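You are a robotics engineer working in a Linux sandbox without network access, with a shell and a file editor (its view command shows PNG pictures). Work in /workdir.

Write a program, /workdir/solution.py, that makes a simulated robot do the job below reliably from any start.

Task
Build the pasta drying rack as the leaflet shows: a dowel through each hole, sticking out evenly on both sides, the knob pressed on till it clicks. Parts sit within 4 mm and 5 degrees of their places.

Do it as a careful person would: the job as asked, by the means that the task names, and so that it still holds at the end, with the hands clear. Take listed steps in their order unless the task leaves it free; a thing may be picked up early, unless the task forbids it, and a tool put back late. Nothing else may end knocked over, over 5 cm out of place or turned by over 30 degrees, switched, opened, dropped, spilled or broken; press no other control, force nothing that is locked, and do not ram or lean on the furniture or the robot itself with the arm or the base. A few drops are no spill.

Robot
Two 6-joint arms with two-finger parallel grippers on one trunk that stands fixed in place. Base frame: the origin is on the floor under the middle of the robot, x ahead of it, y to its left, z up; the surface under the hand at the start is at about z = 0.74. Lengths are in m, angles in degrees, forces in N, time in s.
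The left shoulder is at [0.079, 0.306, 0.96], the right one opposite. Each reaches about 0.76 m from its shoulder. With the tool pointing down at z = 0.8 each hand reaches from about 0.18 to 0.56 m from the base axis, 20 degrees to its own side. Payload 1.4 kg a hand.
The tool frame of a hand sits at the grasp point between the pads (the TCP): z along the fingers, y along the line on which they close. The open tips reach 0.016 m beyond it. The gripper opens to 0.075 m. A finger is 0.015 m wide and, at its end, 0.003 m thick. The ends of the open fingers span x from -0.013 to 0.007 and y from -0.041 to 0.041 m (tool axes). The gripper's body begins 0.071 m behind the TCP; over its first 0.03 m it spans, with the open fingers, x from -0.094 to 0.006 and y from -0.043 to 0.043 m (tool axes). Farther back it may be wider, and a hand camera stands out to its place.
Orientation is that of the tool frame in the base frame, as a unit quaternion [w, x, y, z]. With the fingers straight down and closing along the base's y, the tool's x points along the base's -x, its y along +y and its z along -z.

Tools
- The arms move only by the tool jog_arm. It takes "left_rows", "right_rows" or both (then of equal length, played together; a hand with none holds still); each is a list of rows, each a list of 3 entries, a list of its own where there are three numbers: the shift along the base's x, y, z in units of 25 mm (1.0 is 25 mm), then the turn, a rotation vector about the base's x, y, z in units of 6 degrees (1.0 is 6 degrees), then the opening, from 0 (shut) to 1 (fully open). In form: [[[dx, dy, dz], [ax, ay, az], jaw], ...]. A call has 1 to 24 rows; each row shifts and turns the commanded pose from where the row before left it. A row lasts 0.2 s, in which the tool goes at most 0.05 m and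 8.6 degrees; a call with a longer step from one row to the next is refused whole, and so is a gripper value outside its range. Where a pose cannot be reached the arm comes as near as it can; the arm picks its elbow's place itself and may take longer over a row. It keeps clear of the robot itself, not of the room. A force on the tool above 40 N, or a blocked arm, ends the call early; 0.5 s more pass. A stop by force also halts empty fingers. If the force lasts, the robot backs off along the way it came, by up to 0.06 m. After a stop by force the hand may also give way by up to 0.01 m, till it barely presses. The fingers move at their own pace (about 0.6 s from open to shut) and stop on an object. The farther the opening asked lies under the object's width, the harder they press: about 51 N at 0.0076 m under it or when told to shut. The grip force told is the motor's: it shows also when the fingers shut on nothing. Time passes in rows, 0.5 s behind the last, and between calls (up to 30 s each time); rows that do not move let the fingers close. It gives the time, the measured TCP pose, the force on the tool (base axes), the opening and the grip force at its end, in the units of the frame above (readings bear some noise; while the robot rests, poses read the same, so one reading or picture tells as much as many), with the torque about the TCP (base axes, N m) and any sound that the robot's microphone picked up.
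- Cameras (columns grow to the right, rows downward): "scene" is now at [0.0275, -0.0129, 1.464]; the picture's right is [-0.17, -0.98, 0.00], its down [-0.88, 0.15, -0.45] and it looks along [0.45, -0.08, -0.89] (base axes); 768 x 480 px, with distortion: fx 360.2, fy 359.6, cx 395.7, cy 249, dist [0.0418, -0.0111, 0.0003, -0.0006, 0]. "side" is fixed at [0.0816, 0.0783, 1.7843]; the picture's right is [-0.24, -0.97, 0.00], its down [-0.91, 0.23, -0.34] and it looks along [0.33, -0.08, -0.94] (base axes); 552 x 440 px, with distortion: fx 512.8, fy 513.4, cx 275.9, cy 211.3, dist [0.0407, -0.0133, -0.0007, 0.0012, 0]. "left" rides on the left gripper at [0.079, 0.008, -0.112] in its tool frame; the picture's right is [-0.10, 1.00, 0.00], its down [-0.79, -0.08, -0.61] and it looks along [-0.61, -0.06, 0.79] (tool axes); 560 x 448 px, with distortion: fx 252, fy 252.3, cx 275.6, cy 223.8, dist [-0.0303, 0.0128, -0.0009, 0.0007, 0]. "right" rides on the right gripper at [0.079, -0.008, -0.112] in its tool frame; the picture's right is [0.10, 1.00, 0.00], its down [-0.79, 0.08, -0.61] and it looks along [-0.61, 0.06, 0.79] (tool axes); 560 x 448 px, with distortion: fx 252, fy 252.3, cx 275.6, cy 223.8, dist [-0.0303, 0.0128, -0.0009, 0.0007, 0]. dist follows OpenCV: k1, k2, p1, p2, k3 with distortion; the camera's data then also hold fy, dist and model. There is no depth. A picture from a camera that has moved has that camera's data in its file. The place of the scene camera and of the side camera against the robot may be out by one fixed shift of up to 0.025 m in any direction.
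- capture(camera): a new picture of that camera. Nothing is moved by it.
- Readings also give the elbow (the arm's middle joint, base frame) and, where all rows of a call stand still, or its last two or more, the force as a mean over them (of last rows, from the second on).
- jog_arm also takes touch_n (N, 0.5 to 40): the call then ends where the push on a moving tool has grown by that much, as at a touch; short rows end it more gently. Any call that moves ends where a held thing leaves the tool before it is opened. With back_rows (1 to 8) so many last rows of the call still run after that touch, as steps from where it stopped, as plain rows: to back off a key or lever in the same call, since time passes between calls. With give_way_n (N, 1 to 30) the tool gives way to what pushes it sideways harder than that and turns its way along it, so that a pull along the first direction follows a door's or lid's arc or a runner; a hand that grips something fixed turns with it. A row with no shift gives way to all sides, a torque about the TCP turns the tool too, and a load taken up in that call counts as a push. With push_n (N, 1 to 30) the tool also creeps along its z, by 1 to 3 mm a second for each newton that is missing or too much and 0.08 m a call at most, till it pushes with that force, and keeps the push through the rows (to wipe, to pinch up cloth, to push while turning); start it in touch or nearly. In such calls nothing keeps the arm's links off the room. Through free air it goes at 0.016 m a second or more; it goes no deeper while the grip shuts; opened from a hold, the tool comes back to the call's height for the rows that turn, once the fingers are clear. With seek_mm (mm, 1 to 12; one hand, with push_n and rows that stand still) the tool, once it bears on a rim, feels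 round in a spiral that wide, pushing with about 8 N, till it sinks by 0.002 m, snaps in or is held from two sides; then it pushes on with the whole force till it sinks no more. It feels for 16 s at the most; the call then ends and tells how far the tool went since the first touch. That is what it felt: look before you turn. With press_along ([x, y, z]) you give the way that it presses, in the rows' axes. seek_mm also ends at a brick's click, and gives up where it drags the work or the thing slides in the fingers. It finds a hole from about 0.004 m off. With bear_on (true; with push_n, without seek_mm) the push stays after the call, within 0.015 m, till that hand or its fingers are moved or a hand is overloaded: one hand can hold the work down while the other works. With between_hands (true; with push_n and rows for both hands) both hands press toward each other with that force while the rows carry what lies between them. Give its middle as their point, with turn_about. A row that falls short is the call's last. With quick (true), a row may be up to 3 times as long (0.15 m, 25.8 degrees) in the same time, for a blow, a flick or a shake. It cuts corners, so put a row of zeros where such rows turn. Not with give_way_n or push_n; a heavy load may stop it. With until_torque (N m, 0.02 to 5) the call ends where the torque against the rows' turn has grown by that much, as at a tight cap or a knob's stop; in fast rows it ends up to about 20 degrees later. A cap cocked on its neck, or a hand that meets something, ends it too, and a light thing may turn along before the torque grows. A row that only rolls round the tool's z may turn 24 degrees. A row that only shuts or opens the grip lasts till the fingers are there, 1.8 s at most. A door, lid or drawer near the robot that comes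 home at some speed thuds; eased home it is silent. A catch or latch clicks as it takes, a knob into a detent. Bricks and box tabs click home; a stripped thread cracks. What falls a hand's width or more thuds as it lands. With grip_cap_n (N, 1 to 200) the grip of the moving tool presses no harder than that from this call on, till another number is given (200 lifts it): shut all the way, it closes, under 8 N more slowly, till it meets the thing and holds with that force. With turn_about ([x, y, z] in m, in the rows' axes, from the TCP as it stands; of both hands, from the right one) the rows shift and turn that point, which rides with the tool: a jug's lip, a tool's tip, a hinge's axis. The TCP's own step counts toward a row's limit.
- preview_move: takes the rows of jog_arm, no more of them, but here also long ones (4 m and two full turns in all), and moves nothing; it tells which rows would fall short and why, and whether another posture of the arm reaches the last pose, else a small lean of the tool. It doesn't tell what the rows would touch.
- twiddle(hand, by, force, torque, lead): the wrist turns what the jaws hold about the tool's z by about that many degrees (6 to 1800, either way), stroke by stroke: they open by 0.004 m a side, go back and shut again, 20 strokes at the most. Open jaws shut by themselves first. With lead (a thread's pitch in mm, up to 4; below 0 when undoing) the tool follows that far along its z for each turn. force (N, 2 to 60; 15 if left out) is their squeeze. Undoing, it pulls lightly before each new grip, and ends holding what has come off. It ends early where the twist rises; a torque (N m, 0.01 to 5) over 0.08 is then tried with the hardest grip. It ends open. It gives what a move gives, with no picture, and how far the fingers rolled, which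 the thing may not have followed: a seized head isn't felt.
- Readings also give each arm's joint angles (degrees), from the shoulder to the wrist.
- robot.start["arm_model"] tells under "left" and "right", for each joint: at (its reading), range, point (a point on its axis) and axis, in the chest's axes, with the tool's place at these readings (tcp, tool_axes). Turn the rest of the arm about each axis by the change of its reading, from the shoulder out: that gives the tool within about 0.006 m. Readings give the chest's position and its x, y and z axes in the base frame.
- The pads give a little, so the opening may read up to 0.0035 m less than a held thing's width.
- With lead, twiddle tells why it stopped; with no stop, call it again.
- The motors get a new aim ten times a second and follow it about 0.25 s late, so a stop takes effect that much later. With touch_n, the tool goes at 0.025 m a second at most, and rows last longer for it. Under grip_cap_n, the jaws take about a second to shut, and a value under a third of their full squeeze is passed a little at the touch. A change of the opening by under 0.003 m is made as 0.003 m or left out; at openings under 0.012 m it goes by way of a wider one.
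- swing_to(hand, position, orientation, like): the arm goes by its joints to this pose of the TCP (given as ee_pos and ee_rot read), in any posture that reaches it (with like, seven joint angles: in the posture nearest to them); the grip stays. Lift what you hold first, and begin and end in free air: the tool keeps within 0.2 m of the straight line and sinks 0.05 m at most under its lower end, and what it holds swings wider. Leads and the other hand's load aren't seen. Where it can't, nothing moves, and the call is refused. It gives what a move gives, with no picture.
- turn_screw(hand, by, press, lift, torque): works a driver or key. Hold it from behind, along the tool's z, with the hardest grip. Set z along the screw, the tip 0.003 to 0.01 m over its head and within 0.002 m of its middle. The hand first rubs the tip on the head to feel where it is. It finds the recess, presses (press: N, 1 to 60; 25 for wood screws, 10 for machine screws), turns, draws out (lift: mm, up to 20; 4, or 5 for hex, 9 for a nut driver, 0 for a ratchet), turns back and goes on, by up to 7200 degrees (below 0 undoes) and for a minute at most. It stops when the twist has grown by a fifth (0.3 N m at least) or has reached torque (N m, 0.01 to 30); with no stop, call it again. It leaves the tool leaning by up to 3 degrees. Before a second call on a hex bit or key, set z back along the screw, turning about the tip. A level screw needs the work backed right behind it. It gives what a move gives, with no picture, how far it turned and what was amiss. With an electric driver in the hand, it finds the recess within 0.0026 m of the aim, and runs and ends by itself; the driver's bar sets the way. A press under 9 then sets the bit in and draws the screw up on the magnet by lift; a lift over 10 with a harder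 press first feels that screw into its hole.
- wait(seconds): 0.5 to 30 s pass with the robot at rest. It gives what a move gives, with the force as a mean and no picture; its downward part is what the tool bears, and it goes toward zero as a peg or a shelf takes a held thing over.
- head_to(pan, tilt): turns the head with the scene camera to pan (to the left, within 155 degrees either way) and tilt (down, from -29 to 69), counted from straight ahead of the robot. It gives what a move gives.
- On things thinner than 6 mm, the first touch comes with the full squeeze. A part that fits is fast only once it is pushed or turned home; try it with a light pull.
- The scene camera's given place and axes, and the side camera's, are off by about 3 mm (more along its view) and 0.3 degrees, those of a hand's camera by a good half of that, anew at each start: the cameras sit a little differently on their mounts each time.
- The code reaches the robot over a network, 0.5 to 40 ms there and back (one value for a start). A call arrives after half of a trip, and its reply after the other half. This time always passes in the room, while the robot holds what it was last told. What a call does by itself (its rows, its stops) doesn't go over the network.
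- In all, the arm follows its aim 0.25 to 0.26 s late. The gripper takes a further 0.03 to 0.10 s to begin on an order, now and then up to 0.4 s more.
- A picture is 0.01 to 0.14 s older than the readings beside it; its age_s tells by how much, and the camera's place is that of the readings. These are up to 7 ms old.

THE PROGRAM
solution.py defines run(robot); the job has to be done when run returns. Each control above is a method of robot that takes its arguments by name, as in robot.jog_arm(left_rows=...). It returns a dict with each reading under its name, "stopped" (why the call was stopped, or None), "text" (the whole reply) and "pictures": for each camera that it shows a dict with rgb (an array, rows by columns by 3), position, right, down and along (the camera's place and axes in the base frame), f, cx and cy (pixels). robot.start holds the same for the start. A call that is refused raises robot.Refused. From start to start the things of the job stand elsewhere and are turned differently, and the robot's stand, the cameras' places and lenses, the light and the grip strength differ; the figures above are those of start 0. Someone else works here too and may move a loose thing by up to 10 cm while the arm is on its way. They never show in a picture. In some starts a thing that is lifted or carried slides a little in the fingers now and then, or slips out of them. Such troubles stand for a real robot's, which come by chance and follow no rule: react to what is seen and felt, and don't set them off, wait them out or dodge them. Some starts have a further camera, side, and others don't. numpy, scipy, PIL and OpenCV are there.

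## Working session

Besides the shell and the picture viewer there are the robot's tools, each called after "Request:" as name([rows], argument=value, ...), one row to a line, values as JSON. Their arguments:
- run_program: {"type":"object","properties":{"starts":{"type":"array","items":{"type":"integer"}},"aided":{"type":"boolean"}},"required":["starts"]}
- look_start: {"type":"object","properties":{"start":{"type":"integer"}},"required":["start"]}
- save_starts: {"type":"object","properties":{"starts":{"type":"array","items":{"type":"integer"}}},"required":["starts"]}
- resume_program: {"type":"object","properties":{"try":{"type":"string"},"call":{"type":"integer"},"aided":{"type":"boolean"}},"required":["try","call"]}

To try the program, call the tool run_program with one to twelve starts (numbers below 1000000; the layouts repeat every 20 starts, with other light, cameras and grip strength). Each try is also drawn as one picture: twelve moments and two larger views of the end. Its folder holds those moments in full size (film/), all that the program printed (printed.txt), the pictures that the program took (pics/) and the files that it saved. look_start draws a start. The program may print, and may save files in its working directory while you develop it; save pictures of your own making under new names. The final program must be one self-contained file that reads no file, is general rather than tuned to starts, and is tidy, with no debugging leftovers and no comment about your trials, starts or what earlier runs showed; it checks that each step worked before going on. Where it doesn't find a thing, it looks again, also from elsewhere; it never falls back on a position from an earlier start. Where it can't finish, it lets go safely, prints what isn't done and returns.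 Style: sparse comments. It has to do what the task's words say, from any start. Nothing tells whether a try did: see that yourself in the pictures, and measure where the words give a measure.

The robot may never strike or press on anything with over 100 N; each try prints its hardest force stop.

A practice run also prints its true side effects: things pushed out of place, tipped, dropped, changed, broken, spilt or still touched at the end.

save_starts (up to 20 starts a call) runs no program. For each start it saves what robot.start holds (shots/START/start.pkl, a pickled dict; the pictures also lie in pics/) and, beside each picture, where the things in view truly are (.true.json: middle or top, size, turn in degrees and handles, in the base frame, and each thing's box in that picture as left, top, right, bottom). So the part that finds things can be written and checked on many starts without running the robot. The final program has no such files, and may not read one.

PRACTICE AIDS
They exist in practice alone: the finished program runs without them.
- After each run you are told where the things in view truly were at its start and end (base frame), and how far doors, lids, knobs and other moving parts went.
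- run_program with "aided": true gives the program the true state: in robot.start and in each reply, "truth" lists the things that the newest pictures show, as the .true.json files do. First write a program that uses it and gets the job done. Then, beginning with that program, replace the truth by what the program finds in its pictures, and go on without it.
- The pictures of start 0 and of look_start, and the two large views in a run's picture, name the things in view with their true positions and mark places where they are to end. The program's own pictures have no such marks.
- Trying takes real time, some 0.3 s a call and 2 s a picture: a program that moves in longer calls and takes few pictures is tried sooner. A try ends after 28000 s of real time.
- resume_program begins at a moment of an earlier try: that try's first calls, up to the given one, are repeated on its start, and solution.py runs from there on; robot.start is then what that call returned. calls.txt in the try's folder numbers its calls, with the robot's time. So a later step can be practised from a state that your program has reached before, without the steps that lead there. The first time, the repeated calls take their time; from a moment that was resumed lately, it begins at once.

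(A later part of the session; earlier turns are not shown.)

```bash
cd /workdir; diff -r dev/src_061 src
```

```text
diff -r dev/src_061/b_vision.py src/b_vision.py
10a11
> TOPPLED = 79  # degrees; the knob's lean when it lies on its side
514a516,533
> 
> 
> def knob_misfit(view, knob, axes, others):
>     """How badly the knob's outline agrees with its top pointing along each of the axes."""
>     a, ray = np.arange(72) * np.pi / 36, unit(knob.place - view.eye.place)
>     u = unit(np.cross(ray, X + Y))
>     out = np.outer(np.cos(a), u) + np.outer(np.sin(a), np.cross(ray, u))
>     P = knob.place + np.multiply.outer(np.arange(22, 48) / 2000, out)
>     free = view.sees(P[16], 0) & view.within(view.project(P[16]))
>     for other in others:
>         if other is not knob:
>             free &= ~view.blocked(P[16], other)
>     up = axes @ out.T
>     support = (np.stack([np.sqrt(1 - up ** 2), up], -1) @ KNOB_PROFILE).max(-1)
>     radius = (support[:, None] / np.maximum(np.cos(a - a[:, None]), 0.01)).min(-1)
>     miss = (view.sample(view.kinds, view.project(P))[..., RED].sum(0) / 2000 - radius)[:, free]
>     A = np.c_[out, np.ones(len(a))][free]
>     return np.minimum(abs(miss - miss @ A @ np.linalg.pinv(A)), 0.001).sum(1)
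diff -r dev/src_061/e_rig.py src/e_rig.py
21c21
<     KNOB: Handling('knob', grasps_from_above([0 * X], (0, 10, 20, 25, 30, 35, 40, 45), 0.005),
---
>     KNOB: Handling('knob', grasps_from_above([0 * X], (0, 10, 20, 25, 30, 35, 40, 45, TOPPLED, -TOPPLED), 0.005),
47c47
<         self.scene_eye, self.sounds = None, []
---
>         self.scene_eye, self.sounds, self.upset = None, [], set()
66a67
>         self.upset.add(body)
diff -r dev/src_061/f_job.py src/f_job.py
5c5
< HOVER, STANDOFF, EVEN = 0.05, 0.02, 0.0026
---
> HOVER, STANDOFF, EVEN = 0.05, 0.02, 0.0022
10a11
> KNOB_LIES = np.concatenate([np.eye(4)[None], spin(Z, np.arange(0, 360, 10)) @ spin(Y, TOPPLED)])
132c133,134
<         astray = [b for b in astray if b in sliding or b.shape is not DOWEL or b.parent is not self.post]
---
>         hard_to_see = self.holes + [arm.load for arm in self.arms if arm.load is self.knob]
>         astray = [b for b in astray if b in sliding or b.parent is not self.post and b.shape is DOWEL or b not in hard_to_see]
361a364,399
>     def knob_lie(self):
>         """Look from above whether the knob stands, or which way it has toppled."""
>         knob, misfit, last = self.knob, 0, -Z
>         arm, Q, eyes = max(((arm, *arm.viewpoints(knob.place, 0.14, 0.24)) for arm in self.arms),
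>                            key=lambda option: unit(option[2] - knob.place)[:, 2].max(initial=0))
>         sides = unit(eyes - knob.place)
>         arm.other.park()
>         for _ in range(3):
>             last = sides[arm.visit(Q, 2 * sides[:, 2] + np.minimum(norm(sides - last, axis=1), 0.5))]
>             self.confirm([arm], [knob])
>             misfit = misfit + knob_misfit(self.picture(arm), knob, KNOB_LIES[:, :3, 2], self.things)
>         return np.argmin(misfit * np.where(KNOB_LIES[:, 2, 2] > 0.9, 0.85, 1))
> 
>     def right_knob(self):
>         """Stand a toppled knob up; where the wrist can't, it is first laid down pointing another way."""
>         knob, turns = self.knob, HANDLING[KNOB].turns
> 
>         def ease(via):
>             with self.belief.supposing():
>                 there = self.plan([knob], None, via @ turns).comfort
>                 knob.T = via
>                 return min(there, self.plan([knob], None, place @ turns).comfort)
> 
>         for _ in range(6):
>             if knob not in self.upset or knob not in self.things:
>                 return
>             self.empty_hands()
>             lie, knob.T = self.knob_lie(), shift(knob.place)
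>             if lie == 0:
>                 return self.upset.discard(knob)
>             place = self.knob_place(self.foot.T)
>             place, knob.T = knob.T if place is None else place, knob.T @ KNOB_LIES[lie]
>             direct = self.plan([knob], None, place @ turns).comfort > 3
>             self.move(knob, place if direct else max(place @ KNOB_LIES[1::2], key=ease))
>         raise Trouble('the knob lies on its side')
> 
374a413
>         self.right_knob()
388a428
>         self.right_knob()
432c472,473
<         lean = (apply(self.post.world, HOLES[k] * Z) - centre) @ way if dip else 0
---
>         lean = (apply(self.post.world, HOLES[k] * Z) - centre) @ way
>         lean *= 1 if dip else -0.5  # drawing the post back upright also takes up the arm's play
566a608
>         self.right_knob()
620c662
<             self.attempt(self.thread, k, 2 * EVEN)
---
>             self.attempt(self.thread, k, 0.005)
```

```bash
cd /workdir; sed -n 1,345p src/f_job.py
```

```text
# ---------------------------------------------------------------- the job

HOVER, STANDOFF, EVEN = 0.05, 0.02, 0.0022
DIP = 1.6  # degrees; the loose post leans away from a push and would lock on a level dowel
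DOWEL_ROLLS = np.outer([-1, 1], range(45, 91, 15)).ravel()
DOWEL_SIGHTS = [(-0.003, 0), (-0.06, 0), (-0.003, -0.03)]
SEATED = shift((FOOT_HEIGHT - TENON) * Z) @ spin(Z, [90, -90])
CAPPED = shift((POST_TOP + KNOB_RADIUS) * Z) @ spin(Z, np.arange(0, 360, 15))
KNOB_LIES = np.concatenate([np.eye(4)[None], spin(Z, np.arange(0, 360, 10)) @ spin(Y, TOPPLED)])
FOOT_RIM = np.array([[*p[:2], z, 0] for p in FOOT.rims[0] if p[2] < 0.001 for z in (0.001, 0.017)])
Plan = namedtuple('Plan', 'comfort arm body turn grasp seat')


def threaded(k):
    """The poses of a dowel in hole k, in the post's frame."""
    along = deg(np.arctan2(*hole_axis(k)[1::-1]))
    return np.concatenate([shift(HOLES[k] * Z) @ spin(Z, along + end) @ spin(Y, DIP) @ spin(X, DOWEL_ROLLS)
                           for end in (0, 180)])


def off_table(T):
    """The hand's pose, raised as far as needed to keep its fingertips off the table."""
    lowest = apply(T, [[-0.011, 0, 0.016], [0.005, 0, 0.016]])[..., 2].min(-1)
    return shift(np.multiply.outer(np.maximum(TABLE + 0.001 - lowest, 0), Z)) @ T


class Job(Rig):
    def __init__(self, robot):
        super().__init__(robot)
        self.homes, self.clicked, self.first = {}, False, self.arms[0]

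    # Planning

    def pick_comfort(self, arm, body):
        """By turn of the body and grasp."""
        how = HANDLING[body.shape]
        T = body.world @ how.turns[:, None] @ how.grasps
        raised = off_table(T)
        ease = arm.comfort(shift(np.outer([0, HOVER / 2, HOVER], Z)) @ raised[:, :, None], arm.obstacles([body]), how.opening)
        return ease - 500 * (raised - T)[..., 2, 3]

    def plan(self, bodies, host, seats, arms=None):
        """The most comfortable way to bring one of the bodies to one of the seats, which are in the host's frame."""
        how, best = HANDLING[bodies[0].shape], (-np.inf, Plan(-99, *[None] * 5))
        strokes = shift(-np.outer(np.linspace(0, how.depth + STANDOFF, 5), how.way))
        path = (host.world @ seats if host else seats)[:, None] @ strokes
        others = [b for b in self.things if b not in bodies and b not in (host, self.foot) and b.parent is not self.post]
        room = 1000 * Obstacles(others + self.fixtures[1:]).distance(carried(path[:, -1], bodies[0].shape.beads)) + 10
        held = [arm for arm in self.arms if arm.load in bodies]
        for arm in held or arms or self.arms:
            if held:
                bodies, grasps, ease = [arm.load], inv(arm.load.T)[None], np.full((1, 1, 1), 30.0)
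            else:
                grasps, ease = how.grasps, np.array([self.pick_comfort(arm, b) for b in bodies])
            obstacles = arm.obstacles(bodies if len(bodies) == 1 else ())
            remote = np.array([[norm(b.place - self.foot.place)] for b in bodies])
            for g in np.flatnonzero(ease.max((0, 1)) > 0):
                T = path @ grasps[g]
                fit = np.minimum(room, arm.comfort(np.concatenate([T, T[:, :1] @ shift(-0.04 * Z)], 1), obstacles, how.opening))
                comfort = np.minimum(fit.max(), 2 * ease[..., g])
                score = 2 * np.minimum(comfort, 15) + 0.4 * (fit.max() + ease[..., g]) - 150 * remote - 99 * (comfort < 0)
                b, t = np.unravel_index(score.argmax(), score.shape)
                if score.max() > best[0]:
                    best = score.max(), Plan(comfort[b, t], arm, bodies[b], how.turns[t], grasps[g], seats[fit.argmax()])
        return best[1]

    def spare_dowels(self):
        return [d for d in self.dowels if d in self.things and d.parent is not self.post]

    def footing(self, body, T):
        """The room round a body if it lay there; the knob can be moved aside."""
        loose = [b for b in self.things if b.parent is None and b not in (body, self.knob)]
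        beads = FOOT_RIM if body is self.foot else body.shape.beads
        return Obstacles(loose + self.fixtures[1:] + self.rests).distance(carried(T, beads))

    def rehearse(self, spot, first, least):
        """The least comfort of building with the foot on that spot and the hands taking turns, this one first."""
        with self.belief.supposing():
            self.knob.T = shift(-Z)
            worst = 30 if spot is self.foot.T else self.plan([self.foot], None, spot @ spin(Z, [0, 180])).comfort
            self.foot.T = spot
            for k in range(-1, len(HOLES)):
                if worst > least:
                    plan = (self.plan([self.post], self.foot, SEATED) if k < 0 else
                            self.plan(self.spare_dowels(), self.post, threaded(k), [first.other if k % 2 else first]))
                    worst = min(worst, plan.comfort)
                    if plan.body:
                        plan.body.parent, plan.body.T = self.post if k >= 0 else self.foot, plan.seat
        return worst

    def knob_comfort(self, spot, place):
        """How well the knob could be fetched from this place with the finished rack a little nearer than that spot."""
        with self.belief.supposing():
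            self.foot.T, self.knob.T = shift(0.012 * unit((place - spot)[:3, 3] * [1, 1, 0])) @ spot, place
            self.post.parent, self.post.T = self.foot, SEATED[0]
            for k, dowel in enumerate(self.dowels):
                dowel.parent, dowel.T = self.post, threaded(k)[0]
            room = 1000 * Obstacles([Body(spot, None, FOOT)]).distance(carried(place, KNOB.beads))
            return min(room, self.plan([self.knob], self.post, CAPPED).comfort) if room > 6 else -99

    def choose_spot(self):
        """Where the foot should stand, with room for the dowels' tails, and the hand for the first dowel."""
        (near, right), (far, left) = self.area
        spots = [self.foot.T]
        for yaw in (45, 135):
            for x in np.arange(max(near + 0.085, 0.27), far, 0.01):
                row = pose(turn(Z, yaw), [[x, y, TABLE] for y in np.arange(right, left, 0.004)])
                room = self.footing(self.foot, row)
                if room.max() > 0.009:
                    spots.append(row[np.argmax(np.minimum(room, 0.03) - 0.1 * abs(row[:, 1, 3] - (left + right) / 2))])
        best = -np.inf, self.foot.T, self.arms[0]
        for spot in spots:
            bonus = 4 * (spot is self.foot.T) + 4 * (self.knob_comfort(spot, self.knob.T) > 5) - 20 * abs(spot[0, 3] - 0.4)
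            for first in self.arms:
                least, most = best[0] - bonus, 18 if spot is self.foot.T else min(18, 9 + 400 * self.footing(self.foot, spot))
                comfort = min(self.rehearse(spot, first, least), most) if least < most else least
                if comfort > least:
                    best = comfort + bonus, spot, first
        return best[1:]

    # Moving parts

    def require(self, bodies):
        for body in bodies:
            if body not in self.things:
                raise Trouble(f'the {HANDLING[body.shape].name} cannot be found')

    def confirm(self, arms, bodies, sliding=()):
        self.require(bodies)
        astray = self.observe([self.picture(arm) for arm in arms], bodies, sliding)
        hard_to_see = self.holes + [arm.load for arm in self.arms if arm.load is self.knob]
        astray = [b for b in astray if b in sliding or b.parent is not self.post and b.shape is DOWEL or b not in hard_to_see]
        for body in astray:
            if body.parent is None:
                self.lose(body)
        if astray:
            raise Trouble(f'the {HANDLING[astray[0].shape].name} is not where it was')

    def inspect(self, arm, body, at):
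        """Look at a body from two sides."""
        Q, eyes = arm.viewpoints(at, 0.18, 0.28)
        sides, last = unit(eyes - at), unit(arm.eye.place - at)
        for _ in range(2):
            last = sides[arm.visit(Q, np.minimum(norm(sides - last, axis=1), 1) + 0.5 * sides[:, 2] - travel(Q, arm.q))]
            self.confirm([arm], [body])

    def grasp(self, arm, body, where, away):
        """Close the hand on a body, coming in against this direction; where() gives the hand's pose."""
        how, bodies = HANDLING[body.shape], [body] if body.parent is None else [self.foot] + self.rack
        arm.other.park()
        if self.belief.doubt(body, None, where()[:3, 3]) > 0.004:
            self.inspect(arm, body, body.place)
        arm.jaw = how.opening
        arm.go(shift(HOVER * away) @ where())
        if body.parent is None:
            self.unsettle(body, 1.5)
        self.confirm([arm], bodies)
        arm.settle(shift(0.6 * HOVER * away) @ where(), 0.002)
        self.confirm([arm], bodies)
        try:
            arm.settle(where())
            arm.grip(0)
            if not -0.005 < arm.width - how.width < 0.003:
                raise Trouble(f'the {arm.side} hand missed the {how.name}')
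        except Trouble:
            arm.grip(how.opening)
            arm.shift(HOVER * away)
            if body.parent is None:
                self.lose(body)
            raise
        self.homes.setdefault(body, body.T)
        self.untouched.discard(body)
        self.belief.attach(body, arm.hand)
        self.slacken(body, 1, 0.7)

    def pick(self, plan):
        plan.body.T = plan.body.T @ plan.turn
        self.homes.pop(plan.body, None)
        self.grasp(plan.arm, plan.body, lambda: off_table(plan.body.world @ plan.grasp), Z)
        plan.arm.shift(0.02 * Z, 0.01, 0)
        plan.arm.back_off()
        self.unsettle(plan.body)
        self.observe([self.picture(plan.arm), self.picture()], [plan.body])

    def put_down(self, arm, place):
        body, how = arm.load, HANDLING[arm.load.shape]
        arm.go(shift(HOVER * Z) @ place @ inv(body.T))
        self.unsettle(body)
        self.observe([self.picture(arm), self.picture()], [body])
        arm.settle(shift(0.015 * Z) @ place @ inv(body.T), 0.002)
        arm.line(shift(-0.002 * Z) @ place @ inv(body.T), 0.005)
        body.parent, body.T = None, place
        self.belief.forget(body, spread([3, 3, 0.5], [0.1, 0.1, 2]))
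        arm.grip(how.opening)
        arm.shift(HOVER * Z)
        self.confirm([arm], [body])

    def set_aside(self, arm):
        """Put what the hand holds back where it lay, or else on a free place near there."""
        body, home = arm.load, self.homes[arm.load]
        low = shift((TABLE + DOWEL_RADIUS - home[2, 3]) * Z * (body.shape is DOWEL)) @ home
        places = nudge(low, self.rng.normal(size=(2000, 6)) * [0.1, 0.1, 0, 0, 0, 0.6])
        places = np.concatenate([home[None], places[self.footing(body, places) > 0.012]])
        T, obstacles, width = places[:, None] @ inv(body.T), arm.obstacles(), HANDLING[body.shape].opening
        ease = np.minimum(arm.comfort(T, obstacles, width), arm.comfort(shift(HOVER * Z) @ T, obstacles, width, True))
        if ease.max() < 0:
            raise Trouble(f'there is no place to put the {HANDLING[body.shape].name} down')
        self.put_down(arm, places[np.argmax(np.minimum(ease, 10) - 20 * norm(gap(places, home)[:, :3], axis=1))])

    def empty_hands(self, but=()):
        for arm in self.arms:
            if arm.load and arm.load not in but:
                self.set_aside(arm)

    def fetch(self, bodies, host, seats, rather=None):
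        """Get one of the bodies into a hand so that it can reach a seat."""
        if not bodies:
            raise Trouble('no dowel can be found')
        self.require(bodies)
        self.empty_hands(bodies)
        for _ in range(4):
            plan, held = self.plan(bodies, host, seats, rather and [rather]), [arm for arm in self.arms if arm.load in bodies]
            if plan.comfort < 3:
                plan = self.plan(bodies, host, seats)
            if held and plan.comfort > 0:
                return plan
            if held:
                self.set_aside(held[0])
            elif plan.comfort > 0:
                self.pick(plan)
        raise Trouble(f'the {HANDLING[bodies[0].shape].name} cannot be brought to its place')

    def release(self, arm, host):
        body = arm.load
        self.belief.attach(body, host)
        arm.grip(HANDLING[body.shape].opening)
        arm.shift(-0.04 * arm.T[:3, 2], 0.012)
        self.jostle()

    def watch(self, arm, points, way, poses):
        """Bring the other hand's camera to two places, at right angles round the way in and clear of these poses."""
        eye = arm.other
        Q, places = eye.viewpoints(points, 0.15, 0.32, arm.beads(arm.joints(poses), HANDLING[arm.load.shape].opening))
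        sides = unit(places - points[0])
        across = unit(np.cross(sides, way))
        worth = -3 * norm(places - points[0], axis=1) - 2 * (sides @ way + 0.2) ** 2
        for body in self.things:
            if body is not arm.load:
                at, ends = apply(inv(body.world), points[0]), apply(inv(body.world), places)
                worth -= 3 * body.shape.hides(at, ends, 0.004 * (body.shape is DOWEL))
                if body.shape is arm.load.shape:
                    worth -= 0.5 * body.shape.hides(at, 2 * at - ends, 0.007)
        angle = norm(np.cross(across[:, None], across), axis=2)
        k = eye.visit(Q, worth + (worth + 1.5 * angle).max(1, initial=-9) + 0.2 * sides[:, 2] - 0.1 * travel(Q, eye.q))
        yield
        eye.visit(Q, worth + 1.5 * angle[k] - 0.1 * travel(Q, eye.q))
        yield

    def enter(self, plan, host, sights):
        """Line the held body up with its seat and start it in; sights are points to keep in view, from the mouth."""
        arm, body, how = plan.arm, plan.body, HANDLING[plan.body.shape]
        cameras = [arm.other, arm] if body.shape is KNOB else [arm.other]
        bodies = [body, host] + [self.foot] * (host is self.post)

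        def goal(short):
            return host.world @ plan.seat @ shift(-np.multiply.outer(how.depth + short, how.way))

        def miss(short):
            return apply(goal(short), how.tip) - apply(body.world, how.tip)

        def mouth_as_seen():
            return apply(inv(arm.other.eye.world) @ goal(0), how.tip)

        def approach():
            """Bring the tip to the mouth; False if it touched the host on the way."""
            start = mouth_as_seen()
            for _ in range(7):
                arm.shift(miss(0.0025), 0.004)
                self.confirm(cameras, bodies)
                if norm(mouth_as_seen() - start) > 0.0025:
                    return False
                if norm(np.cross(miss(0.0025), way)) < 0.0008 and norm(miss(0.0025)) < 0.002:
                    break
            return True

        def stroke():
            poses = goal(np.linspace(-how.depth, STANDOFF, 5)) @ inv(body.T)
            return np.concatenate([poses, poses[:1] @ shift(-0.04 * Z)])

        def line_up():
            """Set the body straight before the mouth; False if it turned in the fingers meanwhile."""
            self.unsettle(body)
            self.jostle()
            self.observe([self.picture(arm), self.picture()], bodies, [body])
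            self.unsettle(body, 0.7)
            for _ in self.watch(arm, apply(goal(0), how.tip) + np.array([way * a + Z * b for a, b in sights]), way, stroke()):
                self.confirm(cameras, bodies, [body])
                for _ in range(2):
                    if arm.comfort(stroke()[None], arm.obstacles(), how.opening)[0] < -4:
                        raise Trouble(f'the {how.name} sits askew in the {arm.side} hand')
                    if norm(gap(goal(0), body.world)[3:]) > rad(0.7) or norm(miss(0.01)) > 0.004:
                        held = body.T
                        arm.line(goal(0.01) @ inv(held))
                        self.slacken(body, 0.2, 0.15)
                        self.confirm(cameras, bodies, [body])
                        if norm(gap(body.T, held)[3:]) > rad(3):
                            return False
            return True

        def stir_in():
            t, side = np.arange(1, 21)[:, None], unit(np.cross(way, X + Z))
            stir = np.cos(1.25 * t) * side + np.sin(1.25 * t) * np.cross(way, side)
            arm.play(shift(0.00045 * t * way + 0.0005 * np.minimum(np.minimum(t, 20 - t), 3) * stir) @ arm.aim, 0)
            arm.shift(min(0.011, how.depth / 2) * way, 0.002)
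            self.jostle()
            self.slacken(body, 0.2, 0.2)
            self.confirm(cameras, bodies)
            return -miss(0) @ way > min(0.008, how.depth / 2)

        arm.other.park()
        arm.go(goal(STANDOFF) @ inv(body.T))
        for _ in range(3):
            way, start, entered = goal(0)[:3, :3] @ how.way, arm.T, False
            try:
                entered = line_up() and approach() and stir_in()
            finally:
                if arm.load and not entered:
                    retreat = arm.twist if body.shape is DOWEL else arm.shift
                    retreat(min(gap(start, arm.T)[:3] @ way, -0.005) * way)
            if entered:
                return
        raise Trouble(f'the {how.name} would not go in')

    # The steps

    def get_ready(self):
        for arm in self.arms:
            arm.park()
        self.call('head_to', pan=-5, tilt=58)
        self.call('wait', seconds=0.5)

    def move(self, body, place):
        plan = self.fetch([body], None, place @ HANDLING[body.shape].turns)
```

```bash
cd /workdir; sed -n 345,690p src/f_job.py
```

```text
        plan = self.fetch([body], None, place @ HANDLING[body.shape].turns)
        self.put_down(plan.arm, plan.seat)

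    def knob_place(self, spot):
        """A free place near the knob, if possible one from which it can be fetched when the rack stands on that spot."""
        (near, right), (far, left) = self.area
        places = shift([[x, y, TABLE + KNOB_RADIUS] for x in np.arange(max(near + 0.01, 0.19), far, 0.015)
                        for y in np.arange(right, left, 0.015)])
        room = np.minimum(self.footing(self.knob, places), Obstacles([Body(spot, None, FOOT)]).distance(carried(places, KNOB.beads)))
        places, best = places[room > 0.018], (0, None)
        for place in places[np.argsort(norm(places[:, :3, 3] - self.knob.place, axis=1))]:
            later = min(max(self.knob_comfort(spot, place), 1), 12)
            if later > best[0]:
                now = self.plan([self.knob], None, place @ HANDLING[KNOB].turns).comfort
                best = (min(later, now), place) if min(later, now) > best[0] else best
            if best[0] == 12:
                break
        return best[1]

    def knob_lie(self):
        """Look from above whether the knob stands, or which way it has toppled."""
        knob, misfit, last = self.knob, 0, -Z
        arm, Q, eyes = max(((arm, *arm.viewpoints(knob.place, 0.14, 0.24)) for arm in self.arms),
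                           key=lambda option: unit(option[2] - knob.place)[:, 2].max(initial=0))
        sides = unit(eyes - knob.place)
        arm.other.park()
        for _ in range(3):
            last = sides[arm.visit(Q, 2 * sides[:, 2] + np.minimum(norm(sides - last, axis=1), 0.5))]
            self.confirm([arm], [knob])
            misfit = misfit + knob_misfit(self.picture(arm), knob, KNOB_LIES[:, :3, 2], self.things)
        return np.argmin(misfit * np.where(KNOB_LIES[:, 2, 2] > 0.9, 0.85, 1))

    def right_knob(self):
        """Stand a toppled knob up; where the wrist can't, it is first laid down pointing another way."""
        knob, turns = self.knob, HANDLING[KNOB].turns

        def ease(via):
            with self.belief.supposing():
                there = self.plan([knob], None, via @ turns).comfort
                knob.T = via
                return min(there, self.plan([knob], None, place @ turns).comfort)

        for _ in range(6):
            if knob not in self.upset or knob not in self.things:
                return
            self.empty_hands()
            lie, knob.T = self.knob_lie(), shift(knob.place)
            if lie == 0:
                return self.upset.discard(knob)
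            place = self.knob_place(self.foot.T)
            place, knob.T = knob.T if place is None else place, knob.T @ KNOB_LIES[lie]
            direct = self.plan([knob], None, place @ turns).comfort > 3
            self.move(knob, place if direct else max(place @ KNOB_LIES[1::2], key=ease))
        raise Trouble('the knob lies on its side')

    def draw_post_near(self):
        """From far out the post can't be taken at an angle that lets the wrist stand it upright."""
        self.empty_hands()
        grasp = self.post.world @ HANDLING[POST].grasps.reshape(4, 4, -1, 4, 4)[:, 1, 2]
        grasp = grasp[grasp[:, 2, 2].argmin()]
        places = self.post.T @ shift(-np.outer([0.06, 0.045, 0.03], Z))
        places = places[self.footing(self.post, places) > 0]
        if len(places) and max(arm.chain.margin(arm.joints(grasp)) for arm in self.arms) < 0:
            self.move(self.post, places[0])

    def place_foot(self):
        self.empty_hands()
        self.require(self.parts)
        self.right_knob()
        spot, self.first = self.choose_spot()
        if spot is self.foot.T:
            return
        if Obstacles([Body(spot, None, FOOT)]).distance(carried(self.knob.T, KNOB.beads)) < 0.012:
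            place = self.knob_place(spot)
            if place is None:
                raise Trouble('there is no room for the knob')
            self.move(self.knob, place)
        self.move(self.foot, spot)
        if norm(self.foot.place - spot[:3, 3]) > 0.01 or abs(self.foot.T[:3, 0] @ spot[:3, 1]) > 0.1:
            raise Trouble('the foot came to stand off its spot')

    def clear_knob(self):
        """Move the knob if the finished rack would bar the way to it."""
        self.right_knob()
        now = self.knob_comfort(self.foot.T, self.knob.T) if self.knob.parent is None else 30
        if now < 3:
            self.empty_hands()
            place = self.knob_place(self.foot.T)
            if place is not None and self.knob_comfort(self.foot.T, place) > max(now + 3, 0):
                self.move(self.knob, place)

    def set_post(self):
        if self.post.parent is self.foot:
            return
        plan = self.fetch([self.post], self.foot, SEATED)
        arm, bodies = plan.arm, [self.post, self.foot]
        self.enter(plan, self.foot, [(-0.003, 0), (0, 0.07)])
        try:
            for _ in range(4):
                arm.shift(-0.008 * Z, 0.003)
                self.jostle()
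                self.slacken(self.post, 0.5, 0.3)
                self.confirm([arm.other], bodies)
                if gap(self.post.world, self.foot.world @ plan.seat)[2] < 0.0015:
                    break
            else:
                raise Trouble('the post sticks in the foot')
        except Trouble:
            if arm.load:
                arm.shift(0.06 * Z, 0.008)
            raise
        arm.shift(gap(arm.told, arm.aim)[2] * Z)
        self.release(arm, self.foot)
        self.post.T = plan.seat
        self.belief.forget(self.post, spread([0.5, 0.5, 0.3], 1))
        self.confirm([arm.other], bodies)

    def offset(self, k):
        """The move that would leave the dowel in hole k sticking out evenly."""
        axis = self.post.world[:3, :3] @ hole_axis(k)
        return axis * ((apply(self.post.world, HOLES[k] * Z) - self.holes[k].place) @ axis)

    def steer(self, arm, k, way, short, dip):
        """The hand's move that brings the dowel this near the middle of the upright post, on a dipping line."""
        T, centre = arm.load.world, apply(self.foot.world, self.post.T[:3, 3] + HOLES[k] * Z)
        way = unit(way - rad(dip) * Z)
        R = rot(np.cross(T[:3, 0], way) * np.sign(T[:3, 0] @ way)) @ T[:3, :3]
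        lean = (apply(self.post.world, HOLES[k] * Z) - centre) @ way
        lean *= 1 if dip else -0.5  # drawing the post back upright also takes up the arm's play
        return arm.error(pose(R, centre + way * (lean - short)) @ inv(arm.load.T))

    def slide(self, arm, k):
        """Move the held dowel to the middle, watching whether it runs through the post or takes the rack along."""
        dowel, spot, last, lag, tight = self.holes[k], self.foot.place, 0 * X, 0, False
        bodies = [dowel, self.post, self.foot]

        def allow(step):
            self.jostle()
            self.belief.loosen(self.foot, spread([200 * step, 0, 0], 0, np.c_[way, np.cross(Z, way), Z]))
            self.slacken(dowel, 0.3, 0.15)
            self.belief.pin(dowel, self.post, apply(self.post.world, HOLES[k] * Z), 0.0005)

        for _ in range(25):
            before = self.offset(k)
            way, step = unit(before * [1, 1, 0]), min(norm(before), 0.011 if tight else 0.02)
            if norm(before) < (0.001 if before @ last > 0 else 0.0017):
                return arm.shift(self.steer(arm, k, way, 0, 0), 0.002)
            if way @ last <= 0:
                arm.shift(self.steer(arm, k, way, norm(before), DIP), 0.004, 0)
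                lag = 0
            move, last = self.steer(arm, k, way, norm(before) - step, DIP)[:3], way
            if tight:
                arm.twist(move)
            else:
                arm.shift(move, 0.005)
            allow(step)
            astray = self.observe([self.picture(arm.other)], bodies)
            lag += step - (before - self.offset(k)) @ way
            if astray or lag > 0.011:
                arm.twist(0 * X)
                allow(step)
                self.confirm([arm.other], bodies)
                if norm(self.foot.place - spot) > 0.035:
                    break
                tight, last = True, 0 * X
        raise Trouble(f'dowel {k + 1} sticks in its hole')

    def regrip(self, k):
        """Take hold of the dowel in hole k near its longer end, with the other hand's camera watching."""
        dowel, how, d = self.holes[k], HANDLING[DOWEL], self.offset(k)
        if dowel.world[:3, 0] @ d < 0:
            dowel.T = dowel.T @ spin(Z, 180)
        grasps = (spin(X, np.arange(0, 360, 15))[:, None] @ how.grasps).reshape(-1, 4, 4)
        T = shift(np.outer([0, 0.5, 1], d)) @ (dowel.world @ grasps)[:, None]
        T = np.concatenate([T, T[:, ::2] @ shift(-HOVER * Z)], 1)
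        comfort = np.array([arm.comfort(T, arm.obstacles([dowel]), how.opening) for arm in self.arms])
        a, g = np.unravel_index((comfort + 3 * T[:, 0, 2, 2] ** 2).argmax(), comfort.shape)
        if comfort[a, g] < 0:
            raise Trouble(f'dowel {k + 1} cannot be reached')
        self.grasp(self.arms[a], dowel, lambda: dowel.world @ grasps[g], -T[g, 0, :3, 2])
        return self.arms[a], T[g]

    def measure(self, cameras, dowels):
        """Look where these threaded dowels lie in their holes."""
        for dowel in dowels:
            self.unsettle(dowel, 2)
        self.confirm(cameras, [self.foot] + self.rack, dowels)

    def measure_row(self, row):
        """Look squarely at the dowels of one direction, from two places."""
        axis, middle = self.post.world[:3, :3] @ hole_axis(row), apply(self.post.world, HOLES[row::2].mean() * Z)
        points = middle + np.array([a * axis + b * Z for a, b in ((0, 0), (-0.145, 0.07), (0.145, 0.07), (-0.145, -0.07), (0.145, -0.07))])
        self.empty_hands()
        last = -Z
        for _ in range(2):
            options = []
            for arm in self.arms:
                Q, eyes = arm.viewpoints(points, 0.25, 0.36)
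                sides = unit(eyes - middle)
                worth = -2 * abs(sides @ axis) - 4 * (sides[:, 2] - 0.45) ** 2 - 2 * norm(eyes - middle, axis=1)
                options.append((arm, Q, worth + 1.5 * np.minimum(norm(sides - last, axis=1), 0.4)))
            arm, Q, worth = max(options, key=lambda option: option[2].max(initial=-9))
            arm.other.park()
            arm.visit(Q, worth)
            last = unit(arm.eye.place - middle)
            self.jostle()
            self.measure([arm], [d for d in self.holes[row::2] if d])

    def centre(self, k, arm, poses=None):
        """Slide the held dowel to the middle of hole k and let go; with poses, first bring up a camera clear of them."""
        dowel, way = self.holes[k], unit(self.offset(k))
        try:
            if poses is not None:
                mouth = apply(self.post.world, HOLES[k] * Z) - POST_HALF * way
                next(self.watch(arm, mouth + [way * a + Z * b for a, b in DOWEL_SIGHTS[::2]], way, poses))
                self.confirm([arm.other], [dowel, self.post, self.foot])
            self.slide(arm, k)
        finally:
            inside = norm((dowel.place - self.post.place) @ way) < DOWEL_HALF - 0.005
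            if inside and arm.load:
                self.release(arm, self.post)
            elif inside:
                self.missing.remove(dowel)
                self.holes[k], dowel.parent, dowel.T = dowel, self.post, inv(self.post.world) @ dowel.world
                self.belief.forget(dowel, spread([12, 1, 1], 1, dowel.T[:3, :3]))
            elif arm.load:
                self.holes[k] = None
                arm.twist(-0.04 * way)
        self.measure([arm.other, None], [dowel])

    def thread(self, k, within):
        if self.holes[k] is None:
            self.clear_knob()
            plan = self.fetch(self.spare_dowels(), self.post, threaded(k), self.first.other if k % 2 else self.first)
            self.enter(plan, self.post, DOWEL_SIGHTS)
            self.holes[k] = plan.body
            self.centre(k, plan.arm)
        for _ in range(3):
            if norm(self.offset(k)) > within:
                self.measure_row(k % 2)
            if norm(self.offset(k)) <= within:
                return
            self.centre(k, *self.regrip(k))
            within = max(within, EVEN)
        raise Trouble(f'dowel {k + 1} is not in the middle')

    def uneven(self):
        return [k for k, dowel in enumerate(self.holes) if dowel is None or norm(self.offset(k)) > EVEN]

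    def even_out(self):
        """Measure all dowels and set right those that have shifted."""
        for _ in range(4):
            self.measure_row(0)
            self.measure_row(1)
            if not self.uneven():
                return
            for k in self.uneven():
                self.thread(k, 0.8 * EVEN)
        raise Trouble('the dowels keep shifting')

    def press_knob(self):
        if self.clicked:
            return
        self.right_knob()
        plan = self.fetch([self.knob], self.post, CAPPED)
        arm, self.sounds = plan.arm, []
        self.enter(plan, self.post, [(0.007, 0), (0.05, 0)])
        steady = arm.told
        try:
            for _ in range(14):
                if any(word in ''.join(self.sounds) for word in ('snap', 'click')):
                    self.clicked = True
                    break
                arm.bear(-3 * Z, steady)
        finally:
            arm.shift(gap(arm.told, arm.aim), 0.008)
            if arm.load and not self.clicked:
                arm.shift(0.03 * Z, 0.006)
        if not self.clicked:
            raise Trouble('the knob did not click')
        self.release(arm, self.post)

    def attempt(self, step, *arguments):
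        for tries_left in range(4, -1, -1):
            try:
                return step(*arguments)
            except Trouble as trouble:
                if not tries_left:
                    raise
                print(f'Trying again because {trouble}.')
            self.recover()

    def recover(self):
        for _ in range(3):
            with suppress(Trouble):
                self.call('wait', seconds=1.5)
                with suppress(Slipped):
                    self.feel()
                for arm in self.arms:
                    try:
                        arm.park()
                    except Trouble:
                        arm.back_off()
                self.survey()
            if self.foot in self.things and self.post in self.things:
                break
        self.require([self.foot, self.post])

    def build(self):
        self.attempt(self.get_ready)
        self.attempt(self.survey)
        self.attempt(self.calibrate)
        self.attempt(self.furnish)
        self.attempt(self.draw_post_near)
        self.attempt(self.place_foot)
        self.attempt(self.set_post)
        for k in range(len(HOLES)):
            self.attempt(self.thread, k, 0.005)
        self.attempt(self.even_out)
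        self.attempt(self.press_knob)
        self.attempt(self.even_out)
        self.attempt(self.get_ready)

    def give_up(self, trouble):
        for step in (self.empty_hands, self.empty_hands, self.get_ready):
            with suppress(Trouble):
                step()
        undone = ['the post is not in the foot'] * (self.post.parent is not self.foot)
        undone += [f'dowel {k + 1} is uneven' if self.holes[k] else f'hole {k + 1} has no dowel' for k in self.uneven()]
        undone += ['the knob is not on'] * (self.knob.parent is not self.post)
        undone += [f'the {arm.side} hand found no safe place to let go' for arm in self.arms if arm.load]
        print(f'Stopped because {trouble}. Not done: {"; ".join(undone) or "the last check"}.')


def run(robot):
    job = Job(robot)
    try:
        job.build()
    except (Trouble, np.linalg.LinAlgError) as trouble:
        job.give_up(trouble)
```

```bash
cd /workdir; cat src/e_rig.py
```

```text
# ---------------------------------------------------------------- the robot and what it knows of the table

Handling = namedtuple('Handling', 'name grasps turns opening width way tip depth')


def grasps_from_above(places, tilts, depth, yaws=(0,)):
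    return np.array([shift(place) @ spin(Z, yaw) @ spin(Y, -tilt) @ pose(DOWN) @ shift([0.003, 0, -depth])
                     for place in places for yaw in yaws for tilt in tilts])


POST_GRASPS = grasps_from_above(np.outer([0.098, 0.118, 0.146, 0.166], X), range(-25, 6, 5), 0.002)
HANDLING = {
    FOOT: Handling('foot', grasps_from_above([[0, (FOOT_HALF[1] + MORTISE_HALF[1]) / 2, 0.023]], range(-20, 21, 10), 0.009, (0, 180)),
                   spin(Z, [0, 180]), 0.067, FOOT_HALF[1] - MORTISE_HALF[1], -Z, np.zeros(3), 0.0),
    POST: Handling('post', np.concatenate([spin(Z, roll) @ pose(LYING.T) @ POST_GRASPS for roll in (0, 90, 180, 270)]),
                   spin(Z, [0]), 0.055, 2 * POST_HALF, -Z, np.zeros(3), TENON),
    DOWEL: Handling('dowel', grasps_from_above([-0.112 * X], range(-40, 41, 10), 0.004, (0, 180)),
                    spin(Z, [0, 180]), 0.03, 2 * DOWEL_RADIUS, X, DOWEL_HALF * X, DOWEL_HALF + POST_HALF),
    KNOB: Handling('knob', grasps_from_above([0 * X], (0, 10, 20, 25, 30, 35, 40, 45, TOPPLED, -TOPPLED), 0.005),
                   spin(Z, np.arange(0, 360, 15)), 0.055, 2 * KNOB_RADIUS, -Z, -KNOB_RADIUS * Z, PIN)}


def fixture(lo, hi, T=np.eye(4)):
    shape = Shape()
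    shape.solids = [(np.array(lo, float), np.array(hi, float), 0.0)]
    return Body(T, shape=shape)


def doubtful(found, least=0.45):
    return [b for b, (hits, in_sight) in found.items() if in_sight >= 10 and hits < (least - 0.2 * (b.shape is KNOB)) * in_sight]


class Rig:
    def __init__(self, robot):
        self.robot, self.belief, self.rng = robot, Belief(), np.random.default_rng(0)
        self.parts = [self.belief.forget(Body(np.eye(4), None, shape), spread(0, 0))
                      for shape in [FOOT, POST, KNOB] + [DOWEL] * len(HOLES)]
        self.foot, self.post, self.knob, *self.dowels = self.parts
        self.missing, self.untouched, self.holes = list(self.parts), set(self.parts), [None] * len(HOLES)
        self.fixtures = [fixture([-1, -2, 0], [2, 2, TABLE]), fixture([-0.3, -0.43, 0.795], [0.158, 0.43, 0.862]),
                         fixture([-0.05, -0.04, 0.8], [0.05, 0.04, 1.5])]
        self.trunk = Obstacles(self.fixtures[1:])
        self.gains = {name: white_balance(pic) for name, pic in robot.start['pictures'].items()}
        self.arms = [Arm(self, side, robot.start) for side in ('left', 'right')]
        self.scene_eye, self.sounds, self.upset = None, [], set()

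    @property
    def things(self):
        """The parts whose places are known."""
        return [b for b in self.parts if not any(b is m or b.rides_on(m) for m in self.missing)]

    @property
    def rack(self):
        return [b for b in self.parts if b.rides_on(self.foot)]

    @property
    def standing(self):
        """What the arms must avoid: a rack that has shifted still stands near its old place."""
        return self.things + ([self.foot] + self.rack if self.rack and self.foot in self.missing else [])

    def lose(self, body):
        if body not in self.missing:
            self.missing.append(body)
        self.untouched.discard(body)
        self.upset.add(body)
        self.holes = [None if dowel is body else dowel for dowel in self.holes]
        body.T, body.parent = body.world, None

    def call(self, name, **arguments):
        try:
            reply = getattr(self.robot, name)(**arguments)
        except self.robot.Refused as refusal:
            raise Trouble(f'{name} was refused: {refusal}')
        for arm in self.arms:
            arm.read(reply)
        self.sounds.append(str(reply.get('heard', '')))
        return reply

    def feel(self):
        for arm in self.arms:
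            body = arm.load
            if body and arm.width < 0.6 * HANDLING[body.shape].width:
                self.lose(body)
                raise Slipped(f'the {HANDLING[body.shape].name} slipped out of the {arm.side} hand')

    def picture(self, arm=None):
        name = arm.side if arm else 'scene'
        pic = self.robot.capture(camera=name)['pictures'][name]
        if arm:
            arm.update(camera_pose(pic) @ inv(arm.mount))
        elif self.scene_eye is None:
            self.scene_eye = self.belief.forget(Body(camera_pose(pic)), spread(12, 0.35))
        beads = [carried(a.T, hand_beads(a.width)) if a is arm else a.bulk() for a in self.arms]
        return View(pic, arm.eye if arm else self.scene_eye, np.vstack(beads), self.gains[name])

    def slacken(self, body, mm, degrees):
        """Allow for a held body having slid in the fingers."""
        B = np.eye(6)
        B[:3, 3:] = -skew(body.T[:3, 3])
        self.belief.loosen(body, B @ spread(mm, degrees) @ B.T)

    def jostle(self, much=1):
        """Allow for the rack having been touched."""
        self.belief.loosen(self.foot, much ** 2 * spread([1.2, 1.2, 0.05], [0.1, 0.1, 0.5]))
        if self.post.parent is self.foot:
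            self.belief.loosen(self.post, spread(0.1, [0.8, 0.8, 0.4]))

    def unsettle(self, body, much=1):
        """Allow for a body having shifted in the ways that are open to it."""
        if body.parent is None:
            self.belief.loosen(body, much ** 2 * spread([2, 2, 0.1], [0.05, 0.05, 1]))
        elif body.parent is self.foot:
            self.jostle(1.5 * much)
        elif body.parent is self.post:
            self.belief.loosen(body, spread([1.5 * much, 0.3, 0.3], [0, 0.8, 0.8], body.T[:3, :3]))
        else:
            self.slacken(body, much * np.array([2, 0.5, 2]), much * np.array([0.5, 1.5, 0.7]))

    def observe(self, views, bodies, sliding=()):
        """Learn from the views; gives the bodies that aren't where believed. The sliding ones may have moved lengthwise."""
        belief, bodies = self.belief, [b for b in bodies if b in self.things]
        prior, found = belief.save(), belief.fit(views, bodies, self.things)
        for much, least in ((1, 0.75), (4, 0.45)):
            weak, first = doubtful(found, least), belief.save()
            if weak:
                belief.restore(prior)
                for body in weak:
                    self.unsettle(body, much)
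                wider, again = belief.save(), belief.fit(views, bodies, self.things)
                if sum(again[b][0] - found[b][0] * (1.08 if b in weak else 1) for b in bodies) > 3:
                    prior, found = wider, again
                else:
                    belief.restore(first)
        astray = doubtful(found)
        long = [b for b in bodies if b.shape.spine and b not in astray and (b.parent is None or b in sliding)]
        slides = {b: overshoot(views, b, self.things) or b.parent is self.post and creep(views[0], b, self.things) for b in long}
        slid = {b: apply(b.T, d * b.shape.spine[0]) for b, d in slides.items() if d}
        if astray or slid:
            belief.restore(prior)
            for body, origin in slid.items():
                axis = body.shape.spine[0]
                body.T = body.T @ shift(axis * (apply(inv(body.T), origin) @ axis))
                belief.loosen(body, spread(3 * axis, 0, body.T[:3, :3]))
            belief.fit(views, [b for b in bodies if b not in astray], self.things)
        return astray

    def choose(self, views, body, ways):
        """Try each way in which the body may lie and keep the best, if the views bear it out."""
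        best, kept, bodies = -np.inf, None, [body] + [b for b in self.parts if b.rides_on(body)]
        for T in ways:
            with self.belief.supposing():
                body.T = T
                found = self.belief.fit(views, bodies, self.things)
                hits, in_sight = sum(found.values())
                if hits >= 4 and body not in doubtful(found) and 2 * hits - in_sight > best + 1:
                    best, kept = 2 * hits - in_sight, self.belief.save()
        if kept:
            self.belief.restore(kept)
        return kept is not None

    def find(self, view):
        for shape in HANDLING:
            wanted = [b for b in self.missing if b.shape is shape]
            if shape is FOOT and self.rack:
                tries, doubt = [shift(NEARBY) @ self.foot.T], spread([14, 14, 0.3], [0.1, 0.1, 7])
            else:
                tries, doubt = guesses(view, shape, len(wanted) + 3, self.things), spread([6, 6, 0.6], [0.1, 0.1, 2])
            for ways in tries if wanted else []:
                body, saved = wanted[0], self.belief.save()
                body.T = ways[0]
                self.belief.forget(body, doubt if body in self.untouched or shape is FOOT else spread([7, 7, 6], 2))
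                self.belief.tie(body, view.eye)
                self.missing.remove(body)
                if self.choose([view], body, ways):
                    wanted.remove(body)
                else:
                    self.missing.append(body)
                    self.belief.restore(saved)
                if not wanted:
                    break

    def look_around(self):
        """Views of the table: first from the head, then from the hands."""
        for arm in self.arms:
            arm.park()
        yield self.picture()
        for y in (0.05, -0.1, 0.25, -0.3, 0.0, -0.2):
            arm, spot = self.arms[y < 0], np.array([self.rng.uniform(0.3, 0.45), y, TABLE])
            if arm.load is None:
                Q, eyes = arm.viewpoints(spot, 0.36, 0.45)
                arm.visit(Q, unit(eyes - spot)[:, 2])
                yield self.picture(arm)
                arm.park()

    def survey(self):
        """Check the parts that lie or stand on the table, and find those that are missing."""
        for view in self.look_around():
            loose = [b for b in self.things if b.parent is None]
            for body in loose:
                self.unsettle(body)
            for body in self.observe([view], loose):
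                self.lose(body)
            self.find(view)
            if not self.missing:
                return
        raise Trouble('not found: ' + ', '.join(HANDLING[b.shape].name for b in self.missing))

    def calibrate(self):
        """Learn each arm's joint offsets from unlike views of the parts."""
        for arm in self.arms:
            arm.other.park()
            seen = []
            for _ in range(4):
                large = [b for b in (self.foot, self.post) if b in self.things]
                if len(large) < 2:
                    raise Trouble('a part was moved')
                Q, eyes = arm.viewpoints([self.foot.place, apply(self.post.world, 0.14 * Z)], 0.27, 0.36)
                room = np.minimum(arm.obstacles().distance(arm.beads(Q)), headroom(arm.beads(Q)))
                novelty = np.min([norm(Q - q, axis=1) for q in seen] or [Q[:, 0] * 0], 0)
                seen.append(Q[arm.visit(Q, np.minimum(novelty, 1.3) + unit(eyes - self.foot.place)[:, 2]
                                        + np.minimum(room, 0.06) * 30)])
                view = self.picture(arm)
                for body in self.observe([view], large + [self.knob] if len(seen) == 1 else self.things):
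                    if body in large:
                        self.lose(body)

    def furnish(self):
        """Fence off the leaflet, the dowel rests and whatever stands beside the parts."""
        for arm in self.arms:
            arm.park()
        view = self.picture()
        self.observe([view], self.things)
        P = np.vstack([carried(b.world, b.shape.beads) for b in self.things])
        self.area = P[:, :2].min(0), P[:, :2].max(0)
        (_, right), (far, left) = self.area
        score, T = find_leaflet(view)
        if score < 0.15 or T[0, 3] < far - 0.045:
            T = shift([far + 0.01, 0, TABLE])
        self.fixtures += [fixture([0, -0.5, -0.1], [0.1, 0.9, 0.31], T @ spin(Y, LEAFLET_LEAN)),
                          fixture([0, left + 0.085, 0], [1, 1, 0.83]), fixture([0, -1, 0], [1, right - 0.085, 0.83])]
        self.rests = [fixture([-0.017, -0.02, -0.02], [0.017, 0.02, -0.003], d.world @ shift(end * X))
                      for d in self.dowels for end in (-0.083, 0.083)]
```

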